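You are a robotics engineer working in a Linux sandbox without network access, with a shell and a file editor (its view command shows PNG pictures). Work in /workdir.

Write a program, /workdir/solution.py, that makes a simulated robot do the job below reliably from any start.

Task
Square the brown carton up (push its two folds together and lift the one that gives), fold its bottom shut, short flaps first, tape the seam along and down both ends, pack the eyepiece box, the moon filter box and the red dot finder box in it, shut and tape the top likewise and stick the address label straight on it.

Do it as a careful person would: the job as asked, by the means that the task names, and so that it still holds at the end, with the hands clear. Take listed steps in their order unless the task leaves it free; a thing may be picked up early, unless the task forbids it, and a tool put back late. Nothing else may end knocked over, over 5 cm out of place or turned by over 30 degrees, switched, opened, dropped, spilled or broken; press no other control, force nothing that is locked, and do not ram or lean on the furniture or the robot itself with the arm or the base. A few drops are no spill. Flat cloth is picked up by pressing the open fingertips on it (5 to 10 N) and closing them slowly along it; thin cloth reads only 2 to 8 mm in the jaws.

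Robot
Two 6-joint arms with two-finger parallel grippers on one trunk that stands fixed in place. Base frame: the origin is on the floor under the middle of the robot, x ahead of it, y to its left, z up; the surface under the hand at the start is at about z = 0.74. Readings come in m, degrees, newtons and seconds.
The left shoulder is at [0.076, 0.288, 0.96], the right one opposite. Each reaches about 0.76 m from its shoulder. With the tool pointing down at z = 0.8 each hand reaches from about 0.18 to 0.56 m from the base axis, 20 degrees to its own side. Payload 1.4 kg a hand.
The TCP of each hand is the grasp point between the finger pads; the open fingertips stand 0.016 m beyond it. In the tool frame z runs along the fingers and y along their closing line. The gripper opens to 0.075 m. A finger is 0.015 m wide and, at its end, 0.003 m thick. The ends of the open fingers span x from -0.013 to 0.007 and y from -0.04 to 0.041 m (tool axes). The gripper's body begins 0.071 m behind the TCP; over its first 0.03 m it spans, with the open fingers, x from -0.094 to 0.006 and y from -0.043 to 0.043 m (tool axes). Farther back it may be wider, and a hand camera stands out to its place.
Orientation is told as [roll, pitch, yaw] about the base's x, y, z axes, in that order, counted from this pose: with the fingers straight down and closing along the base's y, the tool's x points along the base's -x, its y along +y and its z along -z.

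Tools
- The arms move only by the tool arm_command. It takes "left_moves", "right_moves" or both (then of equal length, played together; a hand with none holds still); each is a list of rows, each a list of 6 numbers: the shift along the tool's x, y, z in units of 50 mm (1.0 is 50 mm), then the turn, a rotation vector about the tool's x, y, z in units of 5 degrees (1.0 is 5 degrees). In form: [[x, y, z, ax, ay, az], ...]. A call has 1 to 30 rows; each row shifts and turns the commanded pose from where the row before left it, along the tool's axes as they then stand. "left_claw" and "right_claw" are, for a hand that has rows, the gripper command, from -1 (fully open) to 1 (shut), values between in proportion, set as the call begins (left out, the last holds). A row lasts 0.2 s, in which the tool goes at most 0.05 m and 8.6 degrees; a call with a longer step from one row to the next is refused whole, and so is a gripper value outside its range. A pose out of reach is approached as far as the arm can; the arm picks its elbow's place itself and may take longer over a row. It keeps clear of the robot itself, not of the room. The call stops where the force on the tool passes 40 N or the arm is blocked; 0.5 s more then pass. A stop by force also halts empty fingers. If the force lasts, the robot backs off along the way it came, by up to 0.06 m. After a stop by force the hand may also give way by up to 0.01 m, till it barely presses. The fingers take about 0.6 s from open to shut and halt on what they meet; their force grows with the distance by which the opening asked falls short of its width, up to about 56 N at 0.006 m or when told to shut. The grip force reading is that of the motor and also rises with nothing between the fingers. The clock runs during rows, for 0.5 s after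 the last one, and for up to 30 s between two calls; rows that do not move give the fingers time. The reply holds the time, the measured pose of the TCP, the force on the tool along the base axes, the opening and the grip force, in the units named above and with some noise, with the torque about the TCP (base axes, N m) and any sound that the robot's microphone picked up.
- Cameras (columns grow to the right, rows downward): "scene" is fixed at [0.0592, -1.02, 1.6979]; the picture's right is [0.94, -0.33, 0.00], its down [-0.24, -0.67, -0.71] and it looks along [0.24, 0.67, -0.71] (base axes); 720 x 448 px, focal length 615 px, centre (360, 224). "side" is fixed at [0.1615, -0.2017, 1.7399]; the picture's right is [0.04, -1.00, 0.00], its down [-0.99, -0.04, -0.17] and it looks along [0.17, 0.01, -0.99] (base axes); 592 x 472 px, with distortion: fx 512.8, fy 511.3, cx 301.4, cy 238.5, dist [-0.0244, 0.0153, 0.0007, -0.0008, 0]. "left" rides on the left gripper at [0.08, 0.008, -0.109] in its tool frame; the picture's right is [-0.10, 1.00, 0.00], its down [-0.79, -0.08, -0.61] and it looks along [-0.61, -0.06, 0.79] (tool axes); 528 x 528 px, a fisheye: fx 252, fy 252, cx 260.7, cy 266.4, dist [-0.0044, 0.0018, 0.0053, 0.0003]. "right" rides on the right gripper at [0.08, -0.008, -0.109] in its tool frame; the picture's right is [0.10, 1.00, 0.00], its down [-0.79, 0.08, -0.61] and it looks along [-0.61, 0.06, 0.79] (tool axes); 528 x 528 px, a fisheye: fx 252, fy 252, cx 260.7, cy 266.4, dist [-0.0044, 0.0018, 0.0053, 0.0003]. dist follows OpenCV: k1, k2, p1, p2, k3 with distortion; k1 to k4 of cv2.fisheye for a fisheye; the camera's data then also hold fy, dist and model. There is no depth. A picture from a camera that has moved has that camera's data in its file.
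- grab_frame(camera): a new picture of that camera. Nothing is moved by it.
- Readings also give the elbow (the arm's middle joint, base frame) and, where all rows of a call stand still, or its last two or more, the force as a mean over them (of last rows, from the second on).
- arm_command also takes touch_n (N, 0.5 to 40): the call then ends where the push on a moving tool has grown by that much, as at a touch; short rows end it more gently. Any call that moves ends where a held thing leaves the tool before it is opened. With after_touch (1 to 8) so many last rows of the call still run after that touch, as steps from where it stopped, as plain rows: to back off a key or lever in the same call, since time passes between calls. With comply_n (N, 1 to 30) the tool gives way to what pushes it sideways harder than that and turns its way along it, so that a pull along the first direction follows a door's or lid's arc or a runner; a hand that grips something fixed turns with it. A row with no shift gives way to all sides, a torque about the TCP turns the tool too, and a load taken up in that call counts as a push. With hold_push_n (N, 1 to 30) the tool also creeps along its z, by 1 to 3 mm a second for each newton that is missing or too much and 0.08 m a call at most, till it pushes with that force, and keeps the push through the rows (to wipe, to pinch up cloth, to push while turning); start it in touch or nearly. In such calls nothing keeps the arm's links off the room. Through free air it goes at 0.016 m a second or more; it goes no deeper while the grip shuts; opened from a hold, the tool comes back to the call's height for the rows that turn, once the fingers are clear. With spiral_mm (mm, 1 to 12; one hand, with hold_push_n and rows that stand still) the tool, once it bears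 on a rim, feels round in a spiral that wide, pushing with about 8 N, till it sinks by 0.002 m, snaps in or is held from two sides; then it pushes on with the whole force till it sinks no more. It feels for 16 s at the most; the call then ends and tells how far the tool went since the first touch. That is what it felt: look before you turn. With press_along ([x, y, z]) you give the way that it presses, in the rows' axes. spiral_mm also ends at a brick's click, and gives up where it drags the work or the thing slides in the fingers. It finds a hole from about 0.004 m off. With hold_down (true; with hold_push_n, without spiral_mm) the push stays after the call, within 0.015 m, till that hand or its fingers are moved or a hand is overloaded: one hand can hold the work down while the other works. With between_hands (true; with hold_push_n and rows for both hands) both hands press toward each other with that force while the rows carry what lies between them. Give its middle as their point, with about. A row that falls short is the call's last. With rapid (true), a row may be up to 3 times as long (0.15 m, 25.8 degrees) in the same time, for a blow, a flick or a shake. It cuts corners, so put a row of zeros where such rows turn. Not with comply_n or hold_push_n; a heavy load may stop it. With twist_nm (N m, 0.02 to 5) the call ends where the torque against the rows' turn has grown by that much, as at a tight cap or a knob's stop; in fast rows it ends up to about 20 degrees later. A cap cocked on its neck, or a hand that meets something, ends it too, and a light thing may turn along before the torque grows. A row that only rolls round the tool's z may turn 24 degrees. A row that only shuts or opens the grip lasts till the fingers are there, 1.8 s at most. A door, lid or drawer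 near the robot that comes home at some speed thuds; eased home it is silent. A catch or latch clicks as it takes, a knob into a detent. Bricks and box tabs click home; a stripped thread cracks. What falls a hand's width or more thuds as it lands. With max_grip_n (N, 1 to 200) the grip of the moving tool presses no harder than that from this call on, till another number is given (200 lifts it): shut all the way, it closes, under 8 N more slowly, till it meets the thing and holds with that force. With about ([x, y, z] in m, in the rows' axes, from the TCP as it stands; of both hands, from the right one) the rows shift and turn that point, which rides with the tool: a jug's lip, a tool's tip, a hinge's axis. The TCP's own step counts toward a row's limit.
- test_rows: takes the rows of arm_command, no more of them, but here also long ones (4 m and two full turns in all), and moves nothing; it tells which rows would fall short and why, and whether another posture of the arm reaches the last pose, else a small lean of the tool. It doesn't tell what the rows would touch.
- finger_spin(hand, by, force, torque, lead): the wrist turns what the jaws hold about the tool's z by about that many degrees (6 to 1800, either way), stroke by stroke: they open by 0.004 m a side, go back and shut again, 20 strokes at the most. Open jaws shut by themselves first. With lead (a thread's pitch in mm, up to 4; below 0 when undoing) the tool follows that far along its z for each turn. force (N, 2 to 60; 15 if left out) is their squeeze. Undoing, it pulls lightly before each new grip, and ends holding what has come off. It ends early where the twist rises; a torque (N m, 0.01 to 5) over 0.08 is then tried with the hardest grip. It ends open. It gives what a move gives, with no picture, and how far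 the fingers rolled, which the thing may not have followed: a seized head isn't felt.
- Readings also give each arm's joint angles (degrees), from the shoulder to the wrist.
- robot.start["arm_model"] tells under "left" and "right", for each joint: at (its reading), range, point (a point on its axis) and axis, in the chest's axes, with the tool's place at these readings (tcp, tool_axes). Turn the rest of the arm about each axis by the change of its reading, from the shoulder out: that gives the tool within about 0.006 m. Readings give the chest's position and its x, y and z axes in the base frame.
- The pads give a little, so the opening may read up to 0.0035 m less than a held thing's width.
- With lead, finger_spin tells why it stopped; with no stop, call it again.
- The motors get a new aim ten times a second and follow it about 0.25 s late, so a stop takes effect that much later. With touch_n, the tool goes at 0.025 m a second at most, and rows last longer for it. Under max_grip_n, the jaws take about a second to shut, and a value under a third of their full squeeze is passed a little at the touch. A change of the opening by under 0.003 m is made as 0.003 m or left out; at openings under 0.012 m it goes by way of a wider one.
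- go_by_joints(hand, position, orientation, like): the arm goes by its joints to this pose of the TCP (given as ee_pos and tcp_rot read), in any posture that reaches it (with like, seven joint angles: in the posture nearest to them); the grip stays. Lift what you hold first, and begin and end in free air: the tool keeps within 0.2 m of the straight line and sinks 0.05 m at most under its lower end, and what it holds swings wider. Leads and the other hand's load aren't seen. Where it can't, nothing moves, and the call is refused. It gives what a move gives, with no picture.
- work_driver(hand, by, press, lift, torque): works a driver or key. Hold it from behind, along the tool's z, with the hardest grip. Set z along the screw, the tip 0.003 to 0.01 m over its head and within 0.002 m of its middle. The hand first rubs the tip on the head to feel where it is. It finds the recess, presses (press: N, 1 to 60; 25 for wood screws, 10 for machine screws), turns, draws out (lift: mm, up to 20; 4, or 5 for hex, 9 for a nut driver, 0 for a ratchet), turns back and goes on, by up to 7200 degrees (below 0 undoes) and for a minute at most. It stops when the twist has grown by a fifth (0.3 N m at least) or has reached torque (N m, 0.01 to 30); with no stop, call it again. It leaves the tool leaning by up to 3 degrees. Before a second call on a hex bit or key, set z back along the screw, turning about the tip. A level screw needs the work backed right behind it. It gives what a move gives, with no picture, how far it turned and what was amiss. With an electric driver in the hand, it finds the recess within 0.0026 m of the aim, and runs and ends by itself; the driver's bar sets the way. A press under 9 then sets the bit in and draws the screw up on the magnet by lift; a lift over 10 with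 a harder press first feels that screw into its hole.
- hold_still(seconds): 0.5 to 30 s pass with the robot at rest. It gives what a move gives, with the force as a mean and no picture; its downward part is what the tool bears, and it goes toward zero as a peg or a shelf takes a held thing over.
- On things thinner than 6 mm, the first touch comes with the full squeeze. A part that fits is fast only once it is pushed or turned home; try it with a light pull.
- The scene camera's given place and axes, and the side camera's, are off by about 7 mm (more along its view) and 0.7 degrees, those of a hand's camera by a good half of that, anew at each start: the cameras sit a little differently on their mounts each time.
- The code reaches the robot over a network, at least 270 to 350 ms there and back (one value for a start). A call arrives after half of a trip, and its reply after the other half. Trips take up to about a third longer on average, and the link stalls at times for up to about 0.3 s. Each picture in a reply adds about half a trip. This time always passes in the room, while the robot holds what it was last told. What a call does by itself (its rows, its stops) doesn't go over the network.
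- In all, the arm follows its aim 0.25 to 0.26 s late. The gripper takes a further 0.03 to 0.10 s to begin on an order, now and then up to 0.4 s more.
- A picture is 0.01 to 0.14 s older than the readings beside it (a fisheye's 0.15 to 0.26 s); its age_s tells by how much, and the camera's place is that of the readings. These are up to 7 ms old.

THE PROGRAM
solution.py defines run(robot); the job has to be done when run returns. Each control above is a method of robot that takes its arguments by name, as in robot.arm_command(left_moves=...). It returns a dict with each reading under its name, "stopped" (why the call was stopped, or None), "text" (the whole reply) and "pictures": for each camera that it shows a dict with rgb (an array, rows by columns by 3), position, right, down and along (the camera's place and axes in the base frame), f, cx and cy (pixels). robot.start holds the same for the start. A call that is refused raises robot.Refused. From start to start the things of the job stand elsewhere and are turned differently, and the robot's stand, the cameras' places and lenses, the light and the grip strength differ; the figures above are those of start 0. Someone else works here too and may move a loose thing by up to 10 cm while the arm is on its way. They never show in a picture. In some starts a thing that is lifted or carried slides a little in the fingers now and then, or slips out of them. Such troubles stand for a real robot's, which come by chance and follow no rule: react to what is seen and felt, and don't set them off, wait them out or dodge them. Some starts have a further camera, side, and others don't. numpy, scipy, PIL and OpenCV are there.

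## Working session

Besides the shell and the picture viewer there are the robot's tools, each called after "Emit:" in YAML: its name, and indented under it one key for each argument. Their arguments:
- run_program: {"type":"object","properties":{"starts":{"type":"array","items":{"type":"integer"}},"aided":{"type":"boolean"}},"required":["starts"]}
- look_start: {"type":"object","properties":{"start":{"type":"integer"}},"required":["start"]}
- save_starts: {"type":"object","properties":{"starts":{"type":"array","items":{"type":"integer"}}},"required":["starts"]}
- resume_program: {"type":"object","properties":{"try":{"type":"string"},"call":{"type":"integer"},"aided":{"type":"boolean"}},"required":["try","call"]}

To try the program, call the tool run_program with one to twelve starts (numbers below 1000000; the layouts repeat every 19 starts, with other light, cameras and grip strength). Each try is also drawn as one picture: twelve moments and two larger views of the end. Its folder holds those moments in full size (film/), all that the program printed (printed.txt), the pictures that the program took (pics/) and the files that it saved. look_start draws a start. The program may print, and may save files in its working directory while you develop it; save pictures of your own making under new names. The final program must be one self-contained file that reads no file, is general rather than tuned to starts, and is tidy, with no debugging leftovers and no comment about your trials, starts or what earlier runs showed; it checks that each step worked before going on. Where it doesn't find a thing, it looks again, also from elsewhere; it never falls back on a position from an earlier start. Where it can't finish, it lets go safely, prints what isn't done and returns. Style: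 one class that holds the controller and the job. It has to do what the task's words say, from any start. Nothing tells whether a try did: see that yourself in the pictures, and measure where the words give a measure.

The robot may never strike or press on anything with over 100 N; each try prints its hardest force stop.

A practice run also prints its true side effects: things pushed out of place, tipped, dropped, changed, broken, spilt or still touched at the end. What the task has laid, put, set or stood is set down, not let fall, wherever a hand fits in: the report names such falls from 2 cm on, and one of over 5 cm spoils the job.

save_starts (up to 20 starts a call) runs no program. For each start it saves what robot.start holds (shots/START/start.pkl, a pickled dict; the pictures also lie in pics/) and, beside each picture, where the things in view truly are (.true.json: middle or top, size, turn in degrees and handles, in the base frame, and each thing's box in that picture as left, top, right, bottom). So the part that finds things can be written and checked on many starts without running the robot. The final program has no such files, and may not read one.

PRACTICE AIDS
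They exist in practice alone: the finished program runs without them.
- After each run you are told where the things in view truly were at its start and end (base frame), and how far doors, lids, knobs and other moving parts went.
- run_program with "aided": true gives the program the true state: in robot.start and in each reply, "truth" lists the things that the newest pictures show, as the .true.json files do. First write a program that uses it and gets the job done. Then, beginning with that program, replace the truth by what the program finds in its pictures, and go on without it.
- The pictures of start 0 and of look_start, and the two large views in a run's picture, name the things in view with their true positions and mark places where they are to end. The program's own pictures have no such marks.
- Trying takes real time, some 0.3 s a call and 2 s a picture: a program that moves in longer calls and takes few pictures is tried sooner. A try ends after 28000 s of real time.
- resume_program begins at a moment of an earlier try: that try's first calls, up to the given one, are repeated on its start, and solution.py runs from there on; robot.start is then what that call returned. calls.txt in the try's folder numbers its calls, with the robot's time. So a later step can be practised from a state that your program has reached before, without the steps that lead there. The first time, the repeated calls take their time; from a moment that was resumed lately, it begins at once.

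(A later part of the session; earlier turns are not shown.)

View /workdir/v/sc0.png

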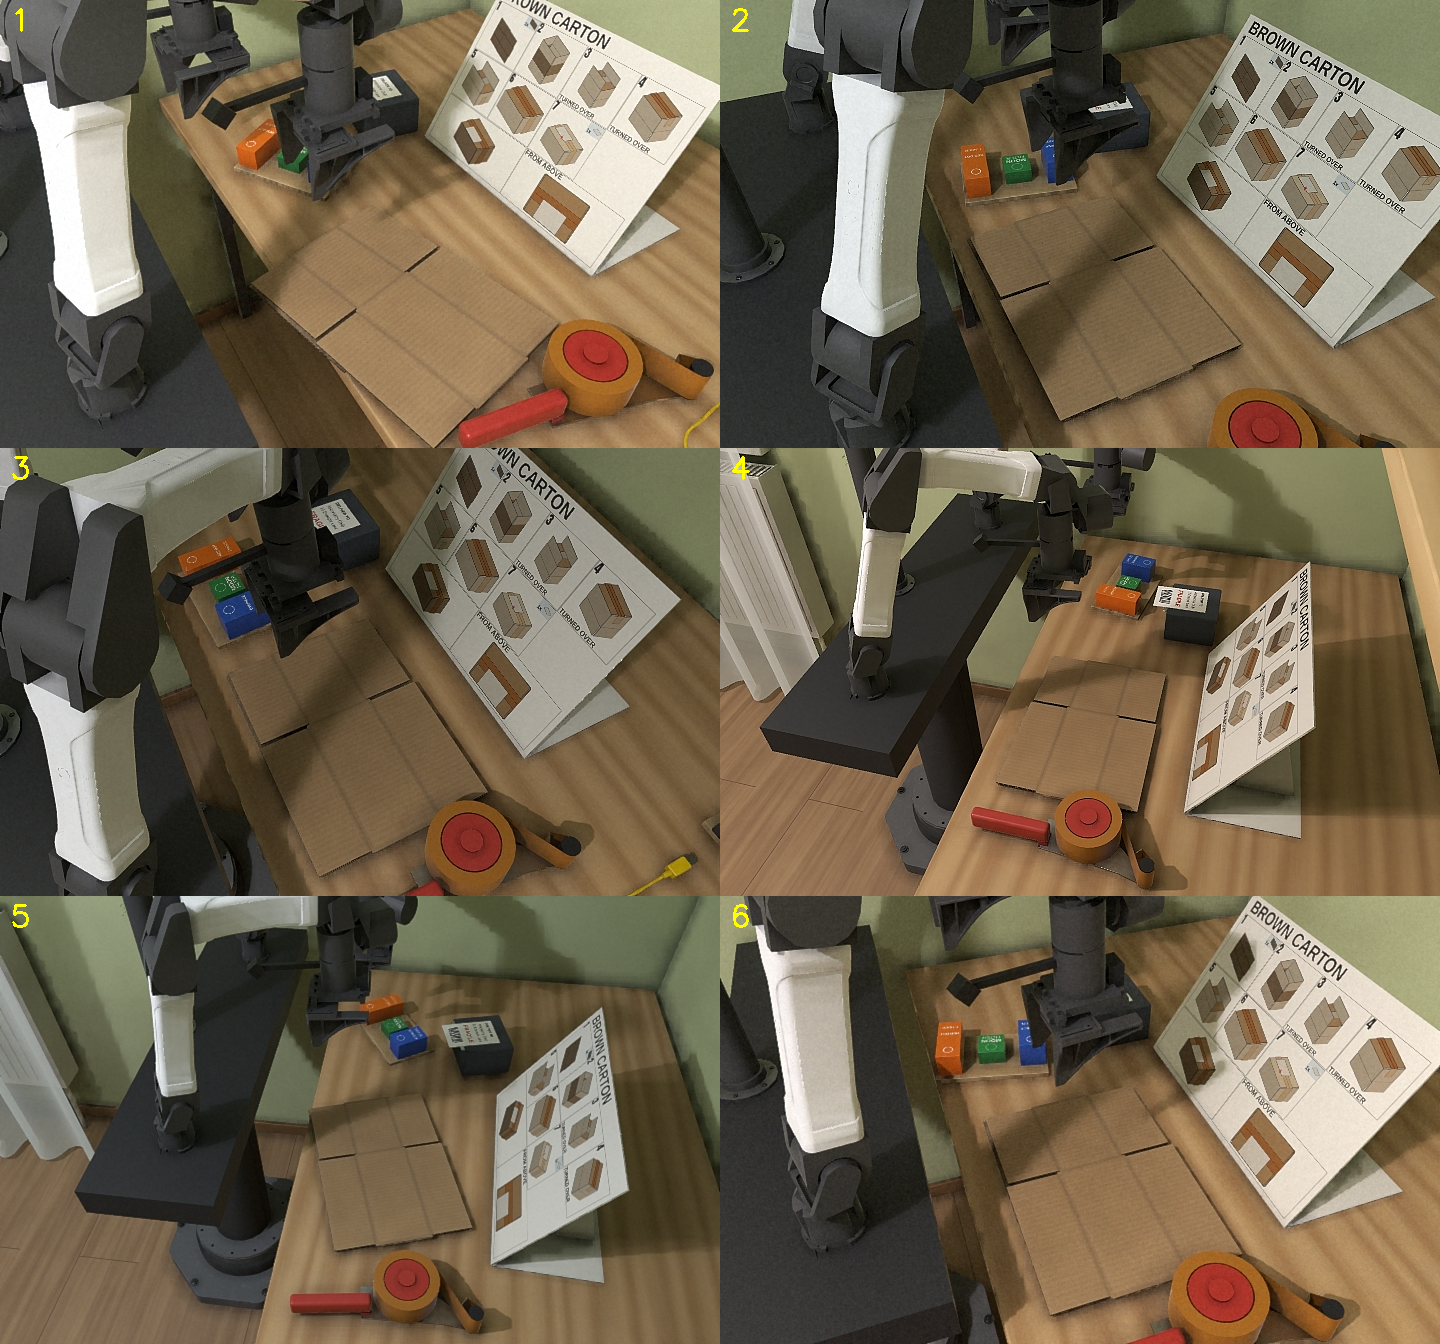

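View /workdir/v/sc1.png

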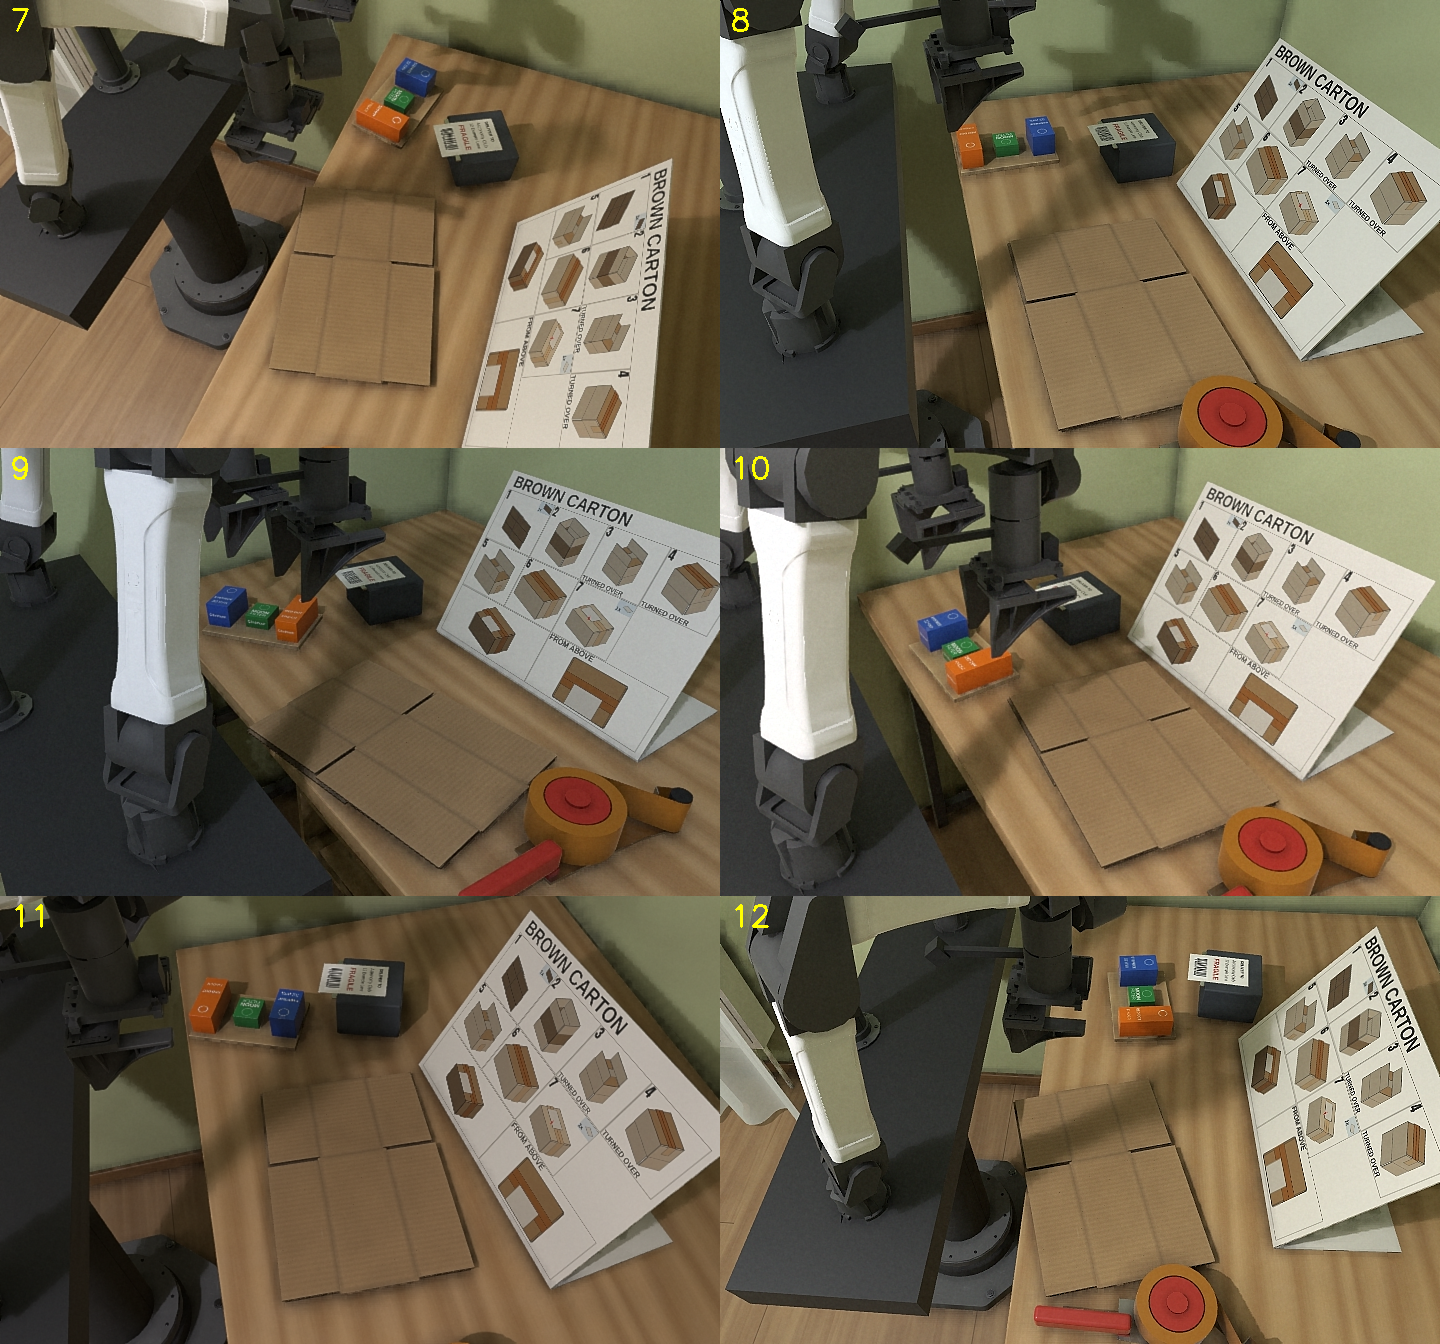

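View /workdir/v/sc2.png

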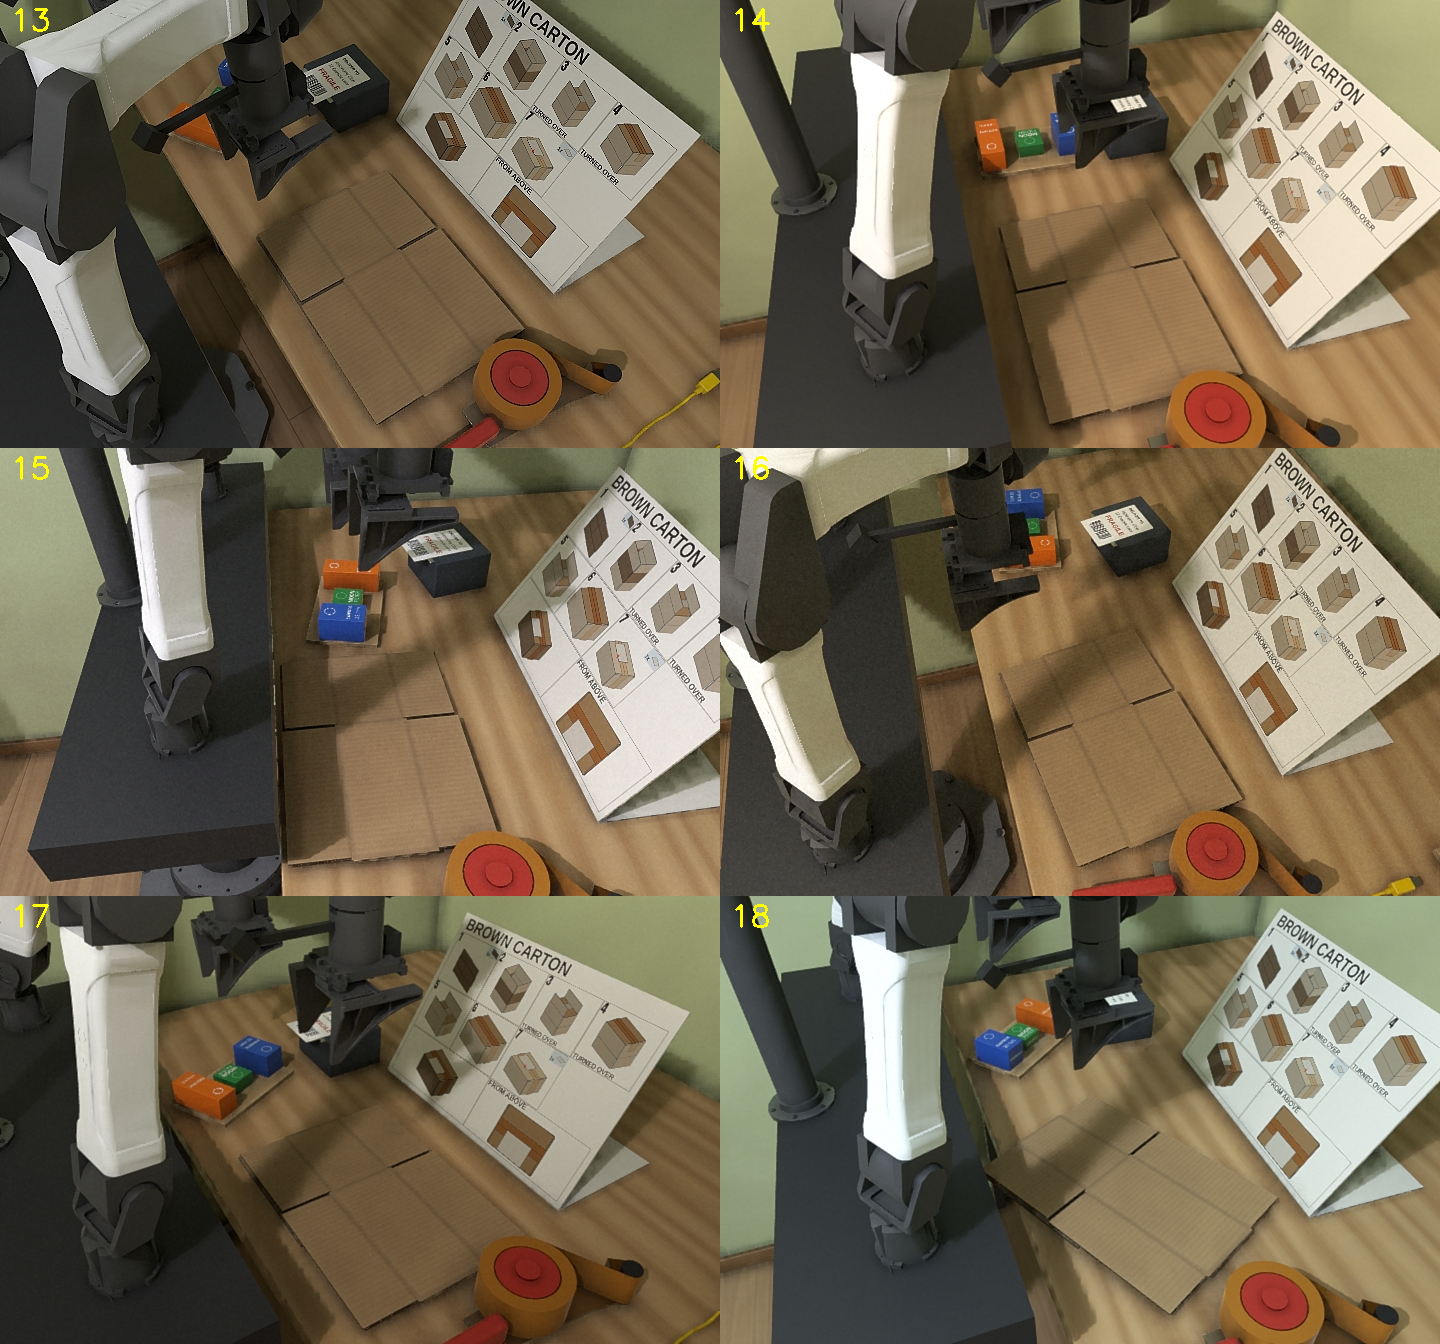

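```bash
cd /workdir; python3 - <<'E'
import pickle, json, glob
names=set()
for i in range(19):
    T={}
    for f in glob.glob(f'shots/{i}/pics/*.true.json'):
        for t in json.load(open(f))['things']: T[t['name']]=t; names.add(t['name'])
    def g(n):
        t=T.get(n); 
        return '-' if t is None else f"{t['centre']} {t.get('yaw')}"
    print(i,'C',g('brown carton'),'|L',g('address label'),'|B',g('goods board'), '|', T['brown carton']['size'])
print(names)
T={}
for f in glob.glob(f'shots/4/pics/*.true.json'):
    for t in json.load(open(f))['things']: T[t['name']]=t
for t in T.values(): t.pop('box',0); print(t)
E
python3 - <<'E'
import cv2, numpy as np
a=cv2.imread('/workdir/shots/4/pics/000_scene.png')[320:448,230:470]
b=cv2.imread('/workdir/shots/1/pics/000_scene.png')[305:448,450:720]
c=cv2.imread('/workdir/shots/9/pics/000_scene.png')[305:448,450:720]
d=cv2.imread('/workdir/shots/5/pics/000_scene.png')[330:448,270:510]
R=lambda x:cv2.resize(x,(800,430),interpolation=cv2.INTER_CUBIC)
cv2.imwrite('/workdir/v/a.png',np.vstack([np.hstack([R(a),R(b)]),np.hstack([R(c),R(d)])]))
E
```

```text
0 C [0.328, -0.199, 0.742] -67.0 |L [0.515, 0.108, 0.815] -92.0 |B [0.352, 0.061, 0.744] -128.0 | [0.21, 0.101, 0.004]
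1 C [0.409, -0.209, 0.742] -77.0 |L [0.626, 0.132, 0.815] -101.0 |B [0.451, 0.083, 0.744] 121.0 | [0.21, 0.101, 0.004]
2 C [0.363, -0.044, 0.742] -88.0 |L [0.543, 0.246, 0.815] -101.0 |B [0.358, 0.176, 0.744] 168.0 | [0.21, 0.101, 0.004]
3 C [0.39, -0.07, 0.742] -90.0 |L [0.514, 0.21, 0.815] -90.0 |B [0.325, 0.185, 0.744] 93.0 | [0.21, 0.101, 0.004]
4 C [0.44, -0.12, 0.742] -90.0 |L [0.564, 0.16, 0.815] -90.0 |B [0.428, 0.256, 0.744] -99.0 | [0.21, 0.101, 0.004]
5 C [0.406, -0.152, 0.742] -72.0 |L [0.59, 0.117, 0.815] -75.0 |B [0.416, 0.18, 0.744] 122.0 | [0.21, 0.101, 0.004]
6 C [0.39, -0.17, 0.742] -90.0 |L [0.514, 0.11, 0.815] -90.0 |B [0.316, 0.088, 0.744] 167.0 | [0.21, 0.101, 0.004]
7 C [0.497, -0.099, 0.742] -75.0 |L [0.611, 0.138, 0.815] -60.0 |B [0.449, 0.228, 0.744] -101.0 | [0.21, 0.101, 0.004]
8 C [0.44, -0.17, 0.742] -90.0 |L [0.564, 0.11, 0.815] -90.0 |B [0.358, 0.209, 0.744] -180.0 | [0.21, 0.101, 0.004]
9 C [0.384, -0.15, 0.742] -79.0 |L [0.596, 0.121, 0.815] -103.0 |B [0.401, 0.184, 0.744] -53.0 | [0.21, 0.101, 0.004]Traceback (most recent call last):
  File "<stdin>", line 10, in <module>
KeyError: 'brown carton'
```

View /workdir/v/a.png

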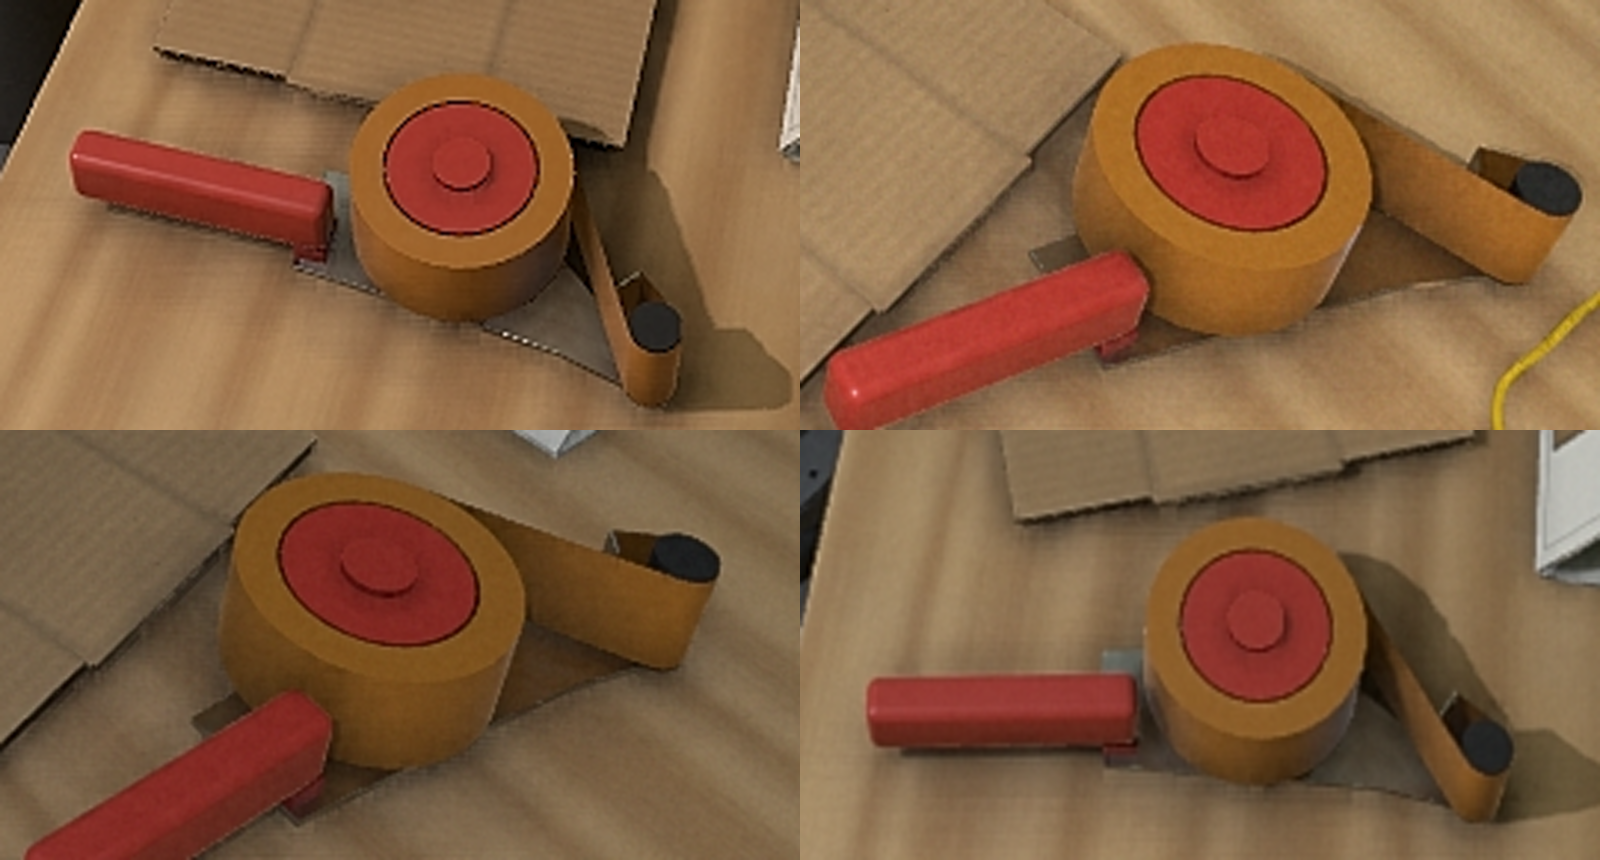

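```bash
cd /workdir; python3 - <<'E'
import pickle, json, glob
names=set()
for i in range(9,19):
    T={}
    for f in glob.glob(f'shots/{i}/pics/*.true.json'):
        for t in json.load(open(f))['things']: T[t['name']]=t; names.add(t['name'])
    def g(n):
        t=T.get(n); 
        return '-' if t is None else f"{t['centre']} {t.get('yaw')}"
    print(i,'C',g('brown carton'),'|L',g('address label'),'|B',g('goods board'))
print(names)
T={}
for f in glob.glob(f'shots/4/pics/*.true.json'):
    for t in json.load(open(f))['things']: T[t['name']]=t
for t in T.values(): t.pop('box',0); print(t)
E
python3 - <<'E'
import cv2, numpy as np
a=cv2.imread('/workdir/shots/2/pics/000_scene.png')[0:360,430:720]
b=cv2.imread('/workdir/shots/10/pics/000_scene.png')[0:360,400:720]
R=lambda x:cv2.resize(x,None,fx=2.7,fy=2.7,interpolation=cv2.INTER_CUBIC)
cv2.imwrite('/workdir/v/a.png',np.hstack([R(a),R(b)]))
E
```

```text
9 C [0.384, -0.15, 0.742] -79.0 |L [0.596, 0.121, 0.815] -103.0 |B [0.401, 0.184, 0.744] -53.0
10 C - |L [0.564, 0.11, 0.815] -90.0 |B [0.355, 0.103, 0.744] -86.0
11 C - |L [0.611, 0.18, 0.815] -111.0 |B [0.426, 0.203, 0.744] 156.0
12 C [0.366, -0.108, 0.742] -74.0 |L [0.587, 0.248, 0.815] -96.0 |B -
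13 C [0.44, -0.17, 0.742] -90.0 |L [0.564, 0.11, 0.815] -90.0 |B [0.393, 0.213, 0.744] -148.0
14 C [0.34, -0.12, 0.742] -90.0 |L [0.464, 0.16, 0.815] -90.0 |B [0.306, 0.165, 0.744] 178.0
15 C [0.296, -0.172, 0.742] -90.0 |L [0.464, 0.139, 0.815] -77.0 |B [0.295, 0.059, 0.744] 77.0
16 C [0.425, -0.11, 0.742] -84.0 |L [0.566, 0.2, 0.815] -81.0 |B [0.413, 0.295, 0.744] -100.0
17 C [0.39, -0.17, 0.742] -90.0 |L [0.514, 0.11, 0.815] -90.0 |B [0.331, 0.108, 0.744] -153.0
18 C [0.328, -0.139, 0.742] -64.0 |L [0.493, 0.209, 0.815] -94.0 |B [0.326, 0.206, 0.744] 39.0
{'brown carton right bottom flap', 'brown carton left wall', 'moon filter box', 'brown carton back wall', 'brown carton inside', 'brown carton back top flap', 'brown carton left bottom flap', 'brown carton back bottom flap', 'brown carton front bottom flap', 'brown carton front top flap', 'brown carton right wall', 'label feeder', 'address label', 'brown carton', 'red dot finder box', 'goods board', 'brown carton left top flap', 'eyepiece box'}
{'name': 'brown carton', 'centre': [0.44, -0.12, 0.742], 'size': [0.21, 0.101, 0.004], 'yaw': -90.0, 'tilt': 0, 'foot_top_z': [0.74, 0.743]}
{'name': 'eyepiece box', 'centre': [0.439, 0.325, 0.771], 'size': [0.044, 0.075, 0.044], 'yaw': -99.0, 'tilt': 0, 'foot_top_z': [0.749, 0.793]}
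{'name': 'brown carton inside', 'top': [0.395, -0.12, 0.818], 'size': [0.198, 0.138], 'yaw': -90.0}
{'name': 'moon filter box', 'centre': [0.428, 0.256, 0.761], 'size': [0.045, 0.05, 0.025], 'yaw': -99.0, 'tilt': 0, 'foot_top_z': [0.749, 0.774]}
{'name': 'red dot finder box', 'centre': [0.417, 0.187, 0.769], 'size': [0.04, 0.1, 0.04], 'yaw': -99.0, 'tilt': 0, 'foot_top_z': [0.749, 0.789]}
{'name': 'address label', 'centre': [0.564, 0.16, 0.815], 'size': [0.076, 0.114, 0.0], 'yaw': -90.0, 'tilt': 0, 'foot_top_z': [0.814, 0.816]}
{'name': 'brown carton left bottom flap', 'centre': [0.355, -0.09, 0.748], 'handles': [[0.325, -0.114, 0.749]], 'moves': 'turns', 'axis': [0.0, -1.0, 0.03], 'pivot': [0.393, -0.09, 0.748], 'now': 0.0, 'shut_open': [90.0, 0.0]}
{'name': 'brown carton front bottom flap', 'centre': [0.351, -0.12, 0.742], 'handles': [[0.321, -0.086, 0.742]], 'moves': 'turns', 'axis': [0.0, 1.0, 0.0], 'pivot': [0.389, -0.12, 0.742], 'now': 0.0, 'shut_open': [90.0, 0.0]}
{'name': 'goods board', 'centre': [0.428, 0.256, 0.744], 'size': [0.19, 0.12, 0.009], 'yaw': -99.0, 'tilt': 0, 'foot_top_z': [0.74, 0.749]}
{'name': 'brown carton left wall', 'centre': [0.44, -0.09, 0.748], 'moves': 'turns', 'axis': [-1.0, 0.0, 0.0], 'pivot': [0.44, -0.165, 0.749], 'now': 2.0, 'shut_open': [90.0, 0.0]}
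{'name': 'brown carton back bottom flap', 'centre': [0.351, -0.27, 0.751], 'handles': [[0.322, -0.304, 0.751]], 'moves': 'turns', 'axis': [0.0, -1.0, 0.0], 'pivot': [0.389, -0.27, 0.751], 'now': 0.0, 'shut_open': [90.0, 0.0]}
{'name': 'brown carton right bottom flap', 'centre': [0.355, -0.3, 0.744], 'handles': [[0.325, -0.276, 0.744]], 'moves': 'turns', 'axis': [0.0, 1.0, -0.03], 'pivot': [0.393, -0.3, 0.744], 'now': -0.0, 'shut_open': [90.0, 0.0]}
{'name': 'brown carton back wall', 'centre': [0.44, -0.27, 0.751], 'moves': 'turns', 'axis': [-1.0, 0.0, 0.0], 'pivot': [0.44, -0.375, 0.749], 'now': 178.0, 'shut_open': [90.0, 0.0]}
{'name': 'brown carton left top flap', 'centre': [0.525, -0.09, 0.748], 'handles': [[0.555, -0.09, 0.748]], 'moves': 'turns', 'axis': [0.0, 1.0, -0.03], 'pivot': [0.487, -0.09, 0.748], 'now': 0.0, 'shut_open': [90.0, 0.0]}
{'name': 'brown carton front top flap', 'centre': [0.529, -0.12, 0.742], 'handles': [[0.559, -0.12, 0.742]], 'moves': 'turns', 'axis': [0.0, -1.0, 0.0], 'pivot': [0.491, -0.12, 0.742], 'now': 0.0, 'shut_open': [90.0, 0.0]}
{'name': 'brown carton right wall', 'centre': [0.44, -0.3, 0.744], 'moves': 'turns', 'axis': [-1.0, 0.0, 0.0], 'pivot': [0.44, -0.225, 0.743], 'now': 2.0, 'shut_open': [90.0, 0.0]}
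```

View /workdir/v/a.png

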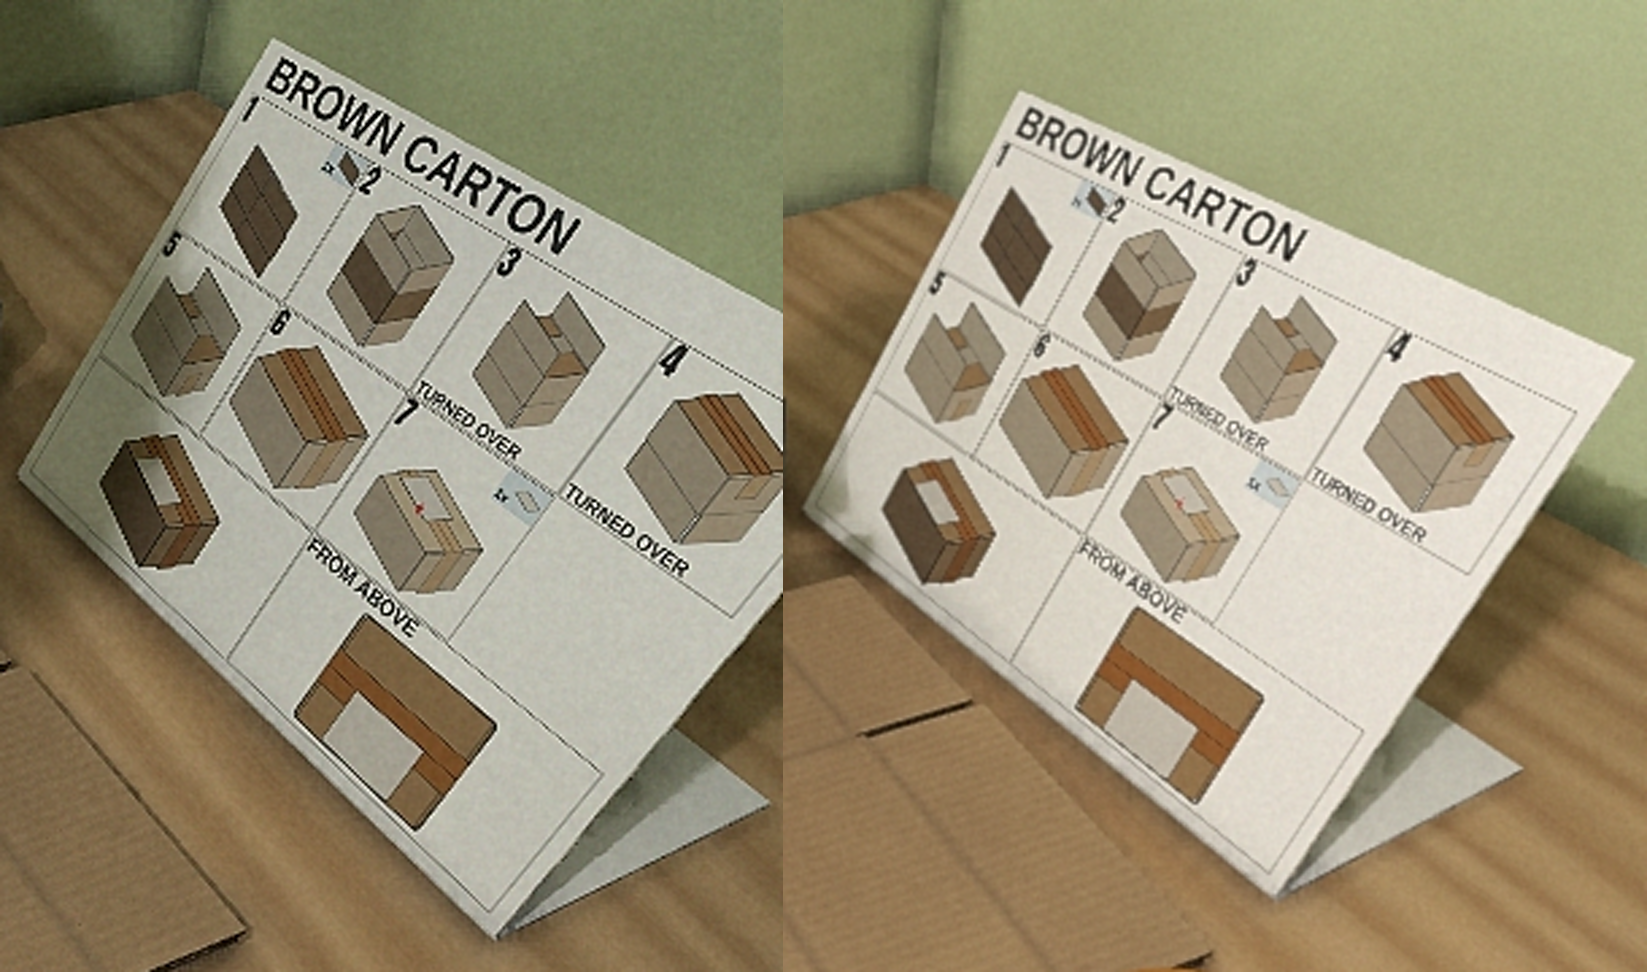

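```bash
cd /workdir; cat > solution.py <<'E'
import os, time
def run(robot):
    print(os.getcwd(), os.listdir('.'))
    print([m for m in dir(robot) if not m.startswith('_')])
    t=time.time()
    r=robot.arm_command(right_moves=[[0,-0.5,-0.2,0,0,0]]*8, left_moves=[[0,0.4,-0.2,0,0,0]]*8)
    print(time.time()-t, r['text'], list(r.keys()), list(r.get('pictures',{}).keys()))
    t=time.time()
    r=robot.grab_frame(camera='right')
    print(time.time()-t, r['text'], list(r.keys()), list(r['pictures'].keys()))
    print(r.get('truth'))
    t=time.time()
    r=robot.hold_still(seconds=5)
    print(time.time()-t, r['text'], list(r.keys()))
    t=time.time()
    r=robot.test_rows(right_moves=[[0,0,8,0,0,0]])
    print(time.time()-t, r['text'], list(r.keys()))
E
```

```text
(no output)
```

Emit:
run_program:
  starts: [4]
  aided: true

```text
start 4: the program ran to its end; ended at 9 s after 4 calls; force stops 0; side effects: none; picture: runs/002_start4/film.png
truly, at the start (base frame, m): brown carton middle [0.44, -0.12, 0.742], turned -90.0 degrees; eyepiece box middle [0.439, 0.325, 0.771], turned -99.0 degrees; brown carton inside top [0.395, -0.12, 0.818], turned -90.0 degrees; moon filter box middle [0.428, 0.256, 0.761], turned -99.0 degrees; red dot finder box middle [0.417, 0.187, 0.769], turned -99.0 degrees; address label middle [0.564, 0.16, 0.815], turned -90.0 degrees; brown carton left bottom flap middle [0.355, -0.09, 0.748], turned to 0.0 degrees (shut 90.0, open 0.0); brown carton front bottom flap middle [0.351, -0.12, 0.742], turned to 0.0 degrees (shut 90.0, open 0.0); goods board middle [0.428, 0.256, 0.744], turned -99.0 degrees; brown carton left wall middle [0.44, -0.09, 0.748], turned to 2.0 degrees (shut 90.0, open 0.0); brown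 carton back bottom flap middle [0.351, -0.27, 0.751], turned to 0.0 degrees (shut 90.0, open 0.0); brown carton right bottom flap middle [0.355, -0.3, 0.744], turned to -0.0 degrees (shut 90.0, open 0.0); brown carton back wall middle [0.44, -0.27, 0.751], turned to 178.0 degrees (shut 90.0, open 0.0); brown carton left top flap middle [0.525, -0.09, 0.748], turned to 0.0 degrees (shut 90.0, open 0.0); brown carton front top flap middle [0.529, -0.12, 0.742], turned to 0.0 degrees (shut 90.0, open 0.0); brown carton right wall middle [0.44, -0.3, 0.744], turned to 2.0 degrees (shut 90.0, open 0.0)
truly, at the end (base frame, m): brown carton middle [0.44, -0.12, 0.742], turned -90.0 degrees; eyepiece box middle [0.439, 0.325, 0.771], turned -99.0 degrees; brown carton inside top [0.395, -0.12, 0.818], turned -90.0 degrees; moon filter box middle [0.428, 0.256, 0.761], turned -99.0 degrees; red dot finder box middle [0.417, 0.187, 0.769], turned -99.0 degrees; address label middle [0.564, 0.16, 0.815], turned -90.0 degrees; brown carton back bottom flap middle [0.351, -0.27, 0.751], turned to 0.0 degrees (shut 90.0, open 0.0); brown carton right bottom flap middle [0.355, -0.3, 0.744], turned to -0.0 degrees (shut 90.0, open 0.0); brown carton back wall middle [0.44, -0.27, 0.751], turned to 178.0 degrees (shut 90.0, open 0.0); brown carton right wall middle [0.44, -0.3, 0.744], turned to 2.0 degrees (shut 90.0, open 0.0); goods board middle [0.428, 0.256, 0.744], turned -99.0 degrees; red tape gun middle [0.46, -0.439, 0.769], turned 0.0 degrees; brown carton front bottom flap middle [0.351, -0.12, 0.742], turned to 0.0 degrees (shut 90.0, open 0.0); brown carton back top flap middle [0.529, -0.27, 0.751], turned to 0.0 degrees (shut 90.0, open 0.0); brown carton left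 bottom flap middle [0.355, -0.09, 0.748], turned to 0.0 degrees (shut 90.0, open 0.0); brown carton left wall middle [0.44, -0.09, 0.748], turned to 2.0 degrees (shut 90.0, open 0.0)
truly, parts that move: brown carton left bottom flap turns from 90 (shut) to 0 (open) degrees: 0 at the start, 0 to 0 on the way, 0 at the end; brown carton front bottom flap turns from 90 (shut) to 0 (open) degrees: 0 at the start, 0 to 0 on the way, 0 at the end; brown carton left wall turns from 90 (shut) to 0 (open) degrees: 2 at the start, 2 to 2 on the way, 2 at the end; brown carton back bottom flap turns from 90 (shut) to 0 (open) degrees: 0 at the start, 0 to 0 on the way, 0 at the end; brown carton right bottom flap turns from 90 (shut) to 0 (open) degrees: -0 at the start, -0 to -0 on the way, -0 at the end; brown carton back wall turns from 90 (shut) to 0 (open) degrees: 178 at the start, 178 to 178 on the way, 178 at the end; brown carton left top flap turns from 90 (shut) to 0 (open) degrees: 0 at the start, 0 to 0 on the way, 0 at the end; brown carton front top flap turns from 90 (shut) to 0 (open) degrees: 0 at the start, 0 to 0 on the way, 0 at the end
5, 0.743], 'now': 2.0, 'shut_open': [90.0, 0.0]}, {'name': 'goods board', 'centre': [0.428, 0.256, 0.744], 'size': [0.19, 0.12, 0.009], 'yaw': -99.0, 'tilt': 0, 'foot_top_z': [0.74, 0.749]}, {'name': 'red tape gun', 'centre': [0.46, -0.439, 0.769], 'size': [0.307, 0.125, 0.058], 'yaw': 0.0, 'tilt': 0, 'foot_top_z': [0.74, 0.798], 'handles': [[0.366, -0.457, 0.769]]}, {'name': 'brown carton front bottom flap', 'centre': [0.351, -0.12, 0.742], 'handles': [[0.321, -0.086, 0.742]], 'moves': 'turns', 'axis': [0.0, 1.0, 0.0], 'pivot': [0.389, -0.12, 0.742], 'now': 0.0, 'shut_open': [90.0, 0.0]}, {'name': 'brown carton back top flap',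 'centre': [0.529, -0.27, 0.751], 'handles': [[0.559, -0.27, 0.751]], 'moves': 'turns', 'axis': [0.0, 1.0, 0.0], 'pivot': [0.491, -0.27, 0.751], 'now': 0.0, 'shut_open': [90.0, 0.0]}, {'name': 'brown carton left bottom flap', 'centre': [0.355, -0.09, 0.748], 'handles': [[0.325, -0.114, 0.749]], 'moves': 'turns', 'axis': [0.0, -1.0, 0.03], 'pivot': [0.393, -0.09, 0.748], 'now': 0.0, 'shut_open': [90.0, 0.0]}, {'name': 'brown carton left wall', 'centre': [0.44, -0.09, 0.748], 'moves': 'turns', 'axis': [-1.0, 0.0, 0.0], 'pivot': [0.44, -0.165, 0.749], 'now': 2.0, 'shut_open': [90.0, 0.0]}]
5.825209379196167 time: 8.6
left_ee_pos: [0.3339, 0.3614, 1.0297]
left_tcp_rot: [1.0, -0.5, 0.2]
left_force: [-1.0, 0.3, -1.1]
left_mean force: [-1.29, -0.59, -1.07]
left_moment: [0.02, -0.03, 0.0]
left_grip_width: 0.075
left_finger_force: 0.0
left_joint angles: [-10.5, 11.9, 0.0, 80.0, 87.5, 90.9, -10.4]
left_elbow: [0.133, 0.3141, 1.2178]
right_ee_pos: [0.318, -0.2986, 1.0302]
right_tcp_rot: [-0.7, 0.2, 0.1]
right_force: [0.0, -0.1, -1.5]
right_mean force: [-0.18, 0.07, -0.76]
right_moment: [-0.03, 0.01, -0.01]
right_grip_width: 0.075
right_finger_force: 0.0
right_joint angles: [0.6, 7.7, 0.0, 85.0, 87.6, 90.7, 0.5]
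right_elbow: [0.115, -0.2989, 1.222]
chest position: [0.0001, -0.0001, 0.96]
chest axes: [[1.0, 0.0, 0.0], [0.0, 1.0, 0.0], [0.0, 0.0, 1.0]] ['stopped', 'text', 'time', 'left_ee_pos', 'left_tcp_rot', 'left_force', 'left_mean force', 'left_moment', 'left_grip_width', 'left_finger_force', 'left_joint angles', 'left_elbow', 'right_ee_pos', 'right_tcp_rot', 'right_force', 'right_mean force', 'right_moment', 'right_grip_width', 'right_finger_force', 'right_joint angles', 'right_elbow', 'chest position', 'chest axes', 'truth', 'pictures']
0.616304874420166 every row is in reach ['stopped', 'text', 'every row is in reach', 'truth', 'pictures']
```

```bash
cd /workdir; ls -R runs/002_start4 | head -50; cat runs/002_start4/calls.txt; cut -c1-400 runs/002_start4/printed.txt | head -60
```

```text
runs/002_start4:
calls.txt
film
film.png
pics
printed.txt
solution.py

runs/002_start4/film:
00_0s.png
01_0s.png
02_0s.png
03_9s.png
04_9s.png
05_9s.png
06_9s.png
07_9s.png
08_9s.png
09_9s.png
10_9s.png
11_9s.png

runs/002_start4/pics:
000_left.json
000_left.png
000_right.json
000_right.png
000_scene.json
000_scene.png
000_side.json
000_side.png
002_right.json
002_right.png
1 2.3 s arm_command
2 2.6 s grab_frame
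3 8.6 s hold_still
4 8.8 s test_rows
/workdir/runs/002_start4 ['.link', 'solution.py', 'printed.txt', 'pics']
['Refused', 'start']
2.7424330711364746 time: 2.3
left_ee_pos: [0.3336, 0.3612, 1.0295]
left_tcp_rot: [1.0, -0.4, 0.1]
left_force: [-0.7, -0.6, -3.1]
left_moment: [0.0, -0.03, -0.01]
left_grip_width: 0.075
left_finger_force: 0.0
left_joint angles: [-10.5, 11.8, 0.0, 80.1, 87.5, 90.9, -10.4]
left_elbow: [0.133, 0.313, 1.2179]
left hand out of reach, approached as far as the arm can: row 8 (row 8: joint 4 at its end (1 is at the shoulder); short by 0.012 m and 0.0 degrees)
right_ee_pos: [0.3179, -0.2988, 1.0295]
right_tcp_rot: [-0.7, 0.3, 0.1]
right_force: [0.5, 0.5, -1.6]
right_moment: [-0.04, -0.03, 0.01]
right_grip_width: 0.075
right_finger_force: 0.1
right_joint angles: [0.6, 7.7, 0.0, 85.1, 87.5, 90.7, 0.5]
right_elbow: [0.115, -0.2989, 1.222]
right hand out of reach, approached as far as the arm can: row 8 (row 8: joint 4 at its end (1 is at the shoulder); short by 0.008 m and 0.0 degrees)
left joints allow a turn about the tool's z of: [110.0, -130.0]
right joints allow a turn about the tool's z of: [120.0, -120.0]
chest position: [0.0001, -0.0001, 0.96]
chest axes: [[1.0, 0.0, 0.0], [0.0, 1.0, 0.0], [0.0, 0.0, 1.0]] ['stopped', 'text', 'time', 'left_ee_pos', 'left_tcp_rot', 'left_force', 'left_moment', 'left_grip_width', 'left_finger_force', 'left_joint angles', 'left_elbow', 'left hand out of reach, approached as far as the arm can', 'right_ee_pos', 'right_tcp_rot', 'right_force', 'right_moment', 'right_grip_width', 'right_finger_force', 'right_
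1.438997507095337 taken ['stopped', 'text', 'taken', 'truth', 'pictures'] ['right']
[{'name': 'brown carton', 'centre': [0.44, -0.12, 0.742], 'size': [0.21, 0.101, 0.004], 'yaw': -90.0, 'tilt': 0, 'foot_top_z': [0.74, 0.743]}, {'name': 'eyepiece box', 'centre': [0.439, 0.325, 0.771], 'size': [0.044, 0.075, 0.044], 'yaw': -99.0, 'tilt': 0, 'foot_top_z': [0.749, 0.793]}, {'name': 'brown carton inside', 'top': [0.395, -0.12, 0.818], 'size': [0.198, 0.138], 'yaw': -90.0}, {'name': 'm
5.825209379196167 time: 8.6
left_ee_pos: [0.3339, 0.3614, 1.0297]
left_tcp_rot: [1.0, -0.5, 0.2]
left_force: [-1.0, 0.3, -1.1]
left_mean force: [-1.29, -0.59, -1.07]
left_moment: [0.02, -0.03, 0.0]
left_grip_width: 0.075
left_finger_force: 0.0
left_joint angles: [-10.5, 11.9, 0.0, 80.0, 87.5, 90.9, -10.4]
left_elbow: [0.133, 0.3141, 1.2178]
right_ee_pos: [0.318, -0.2986, 1.0302]
right_tcp_rot: [-0.7, 0.2, 0.1]
right_force: [0.0, -0.1, -1.5]
right_mean force: [-0.18, 0.07, -0.76]
right_moment: [-0.03, 0.01, -0.01]
right_grip_width: 0.075
right_finger_force: 0.0
right_joint angles: [0.6, 7.7, 0.0, 85.0, 87.6, 90.7, 0.5]
right_elbow: [0.115, -0.2989, 1.222]
chest position: [0.0001, -0.0001, 0.96]
chest axes: [[1.0, 0.0, 0.0], [0.0, 1.0, 0.0], [0.0, 0.0, 1.0]] ['stopped', 'text', 'time', 'left_ee_pos', 'left_tcp_rot', 'left_force', 'left_mean force', 'left_moment', 'left_grip_width', 'left_finger_force', 'left_joint angles', 'left_elbow', 'right_ee_pos', 'right_tcp_rot', 'right_force', 'right_mean force', 'right_moment', 'right_grip_width', 'right_finger_force', 'right_joint angles', 'right
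0.616304874420166 every row is in reach ['stopped', 'text', 'every row is in reach', 'truth', 'pictures']
```

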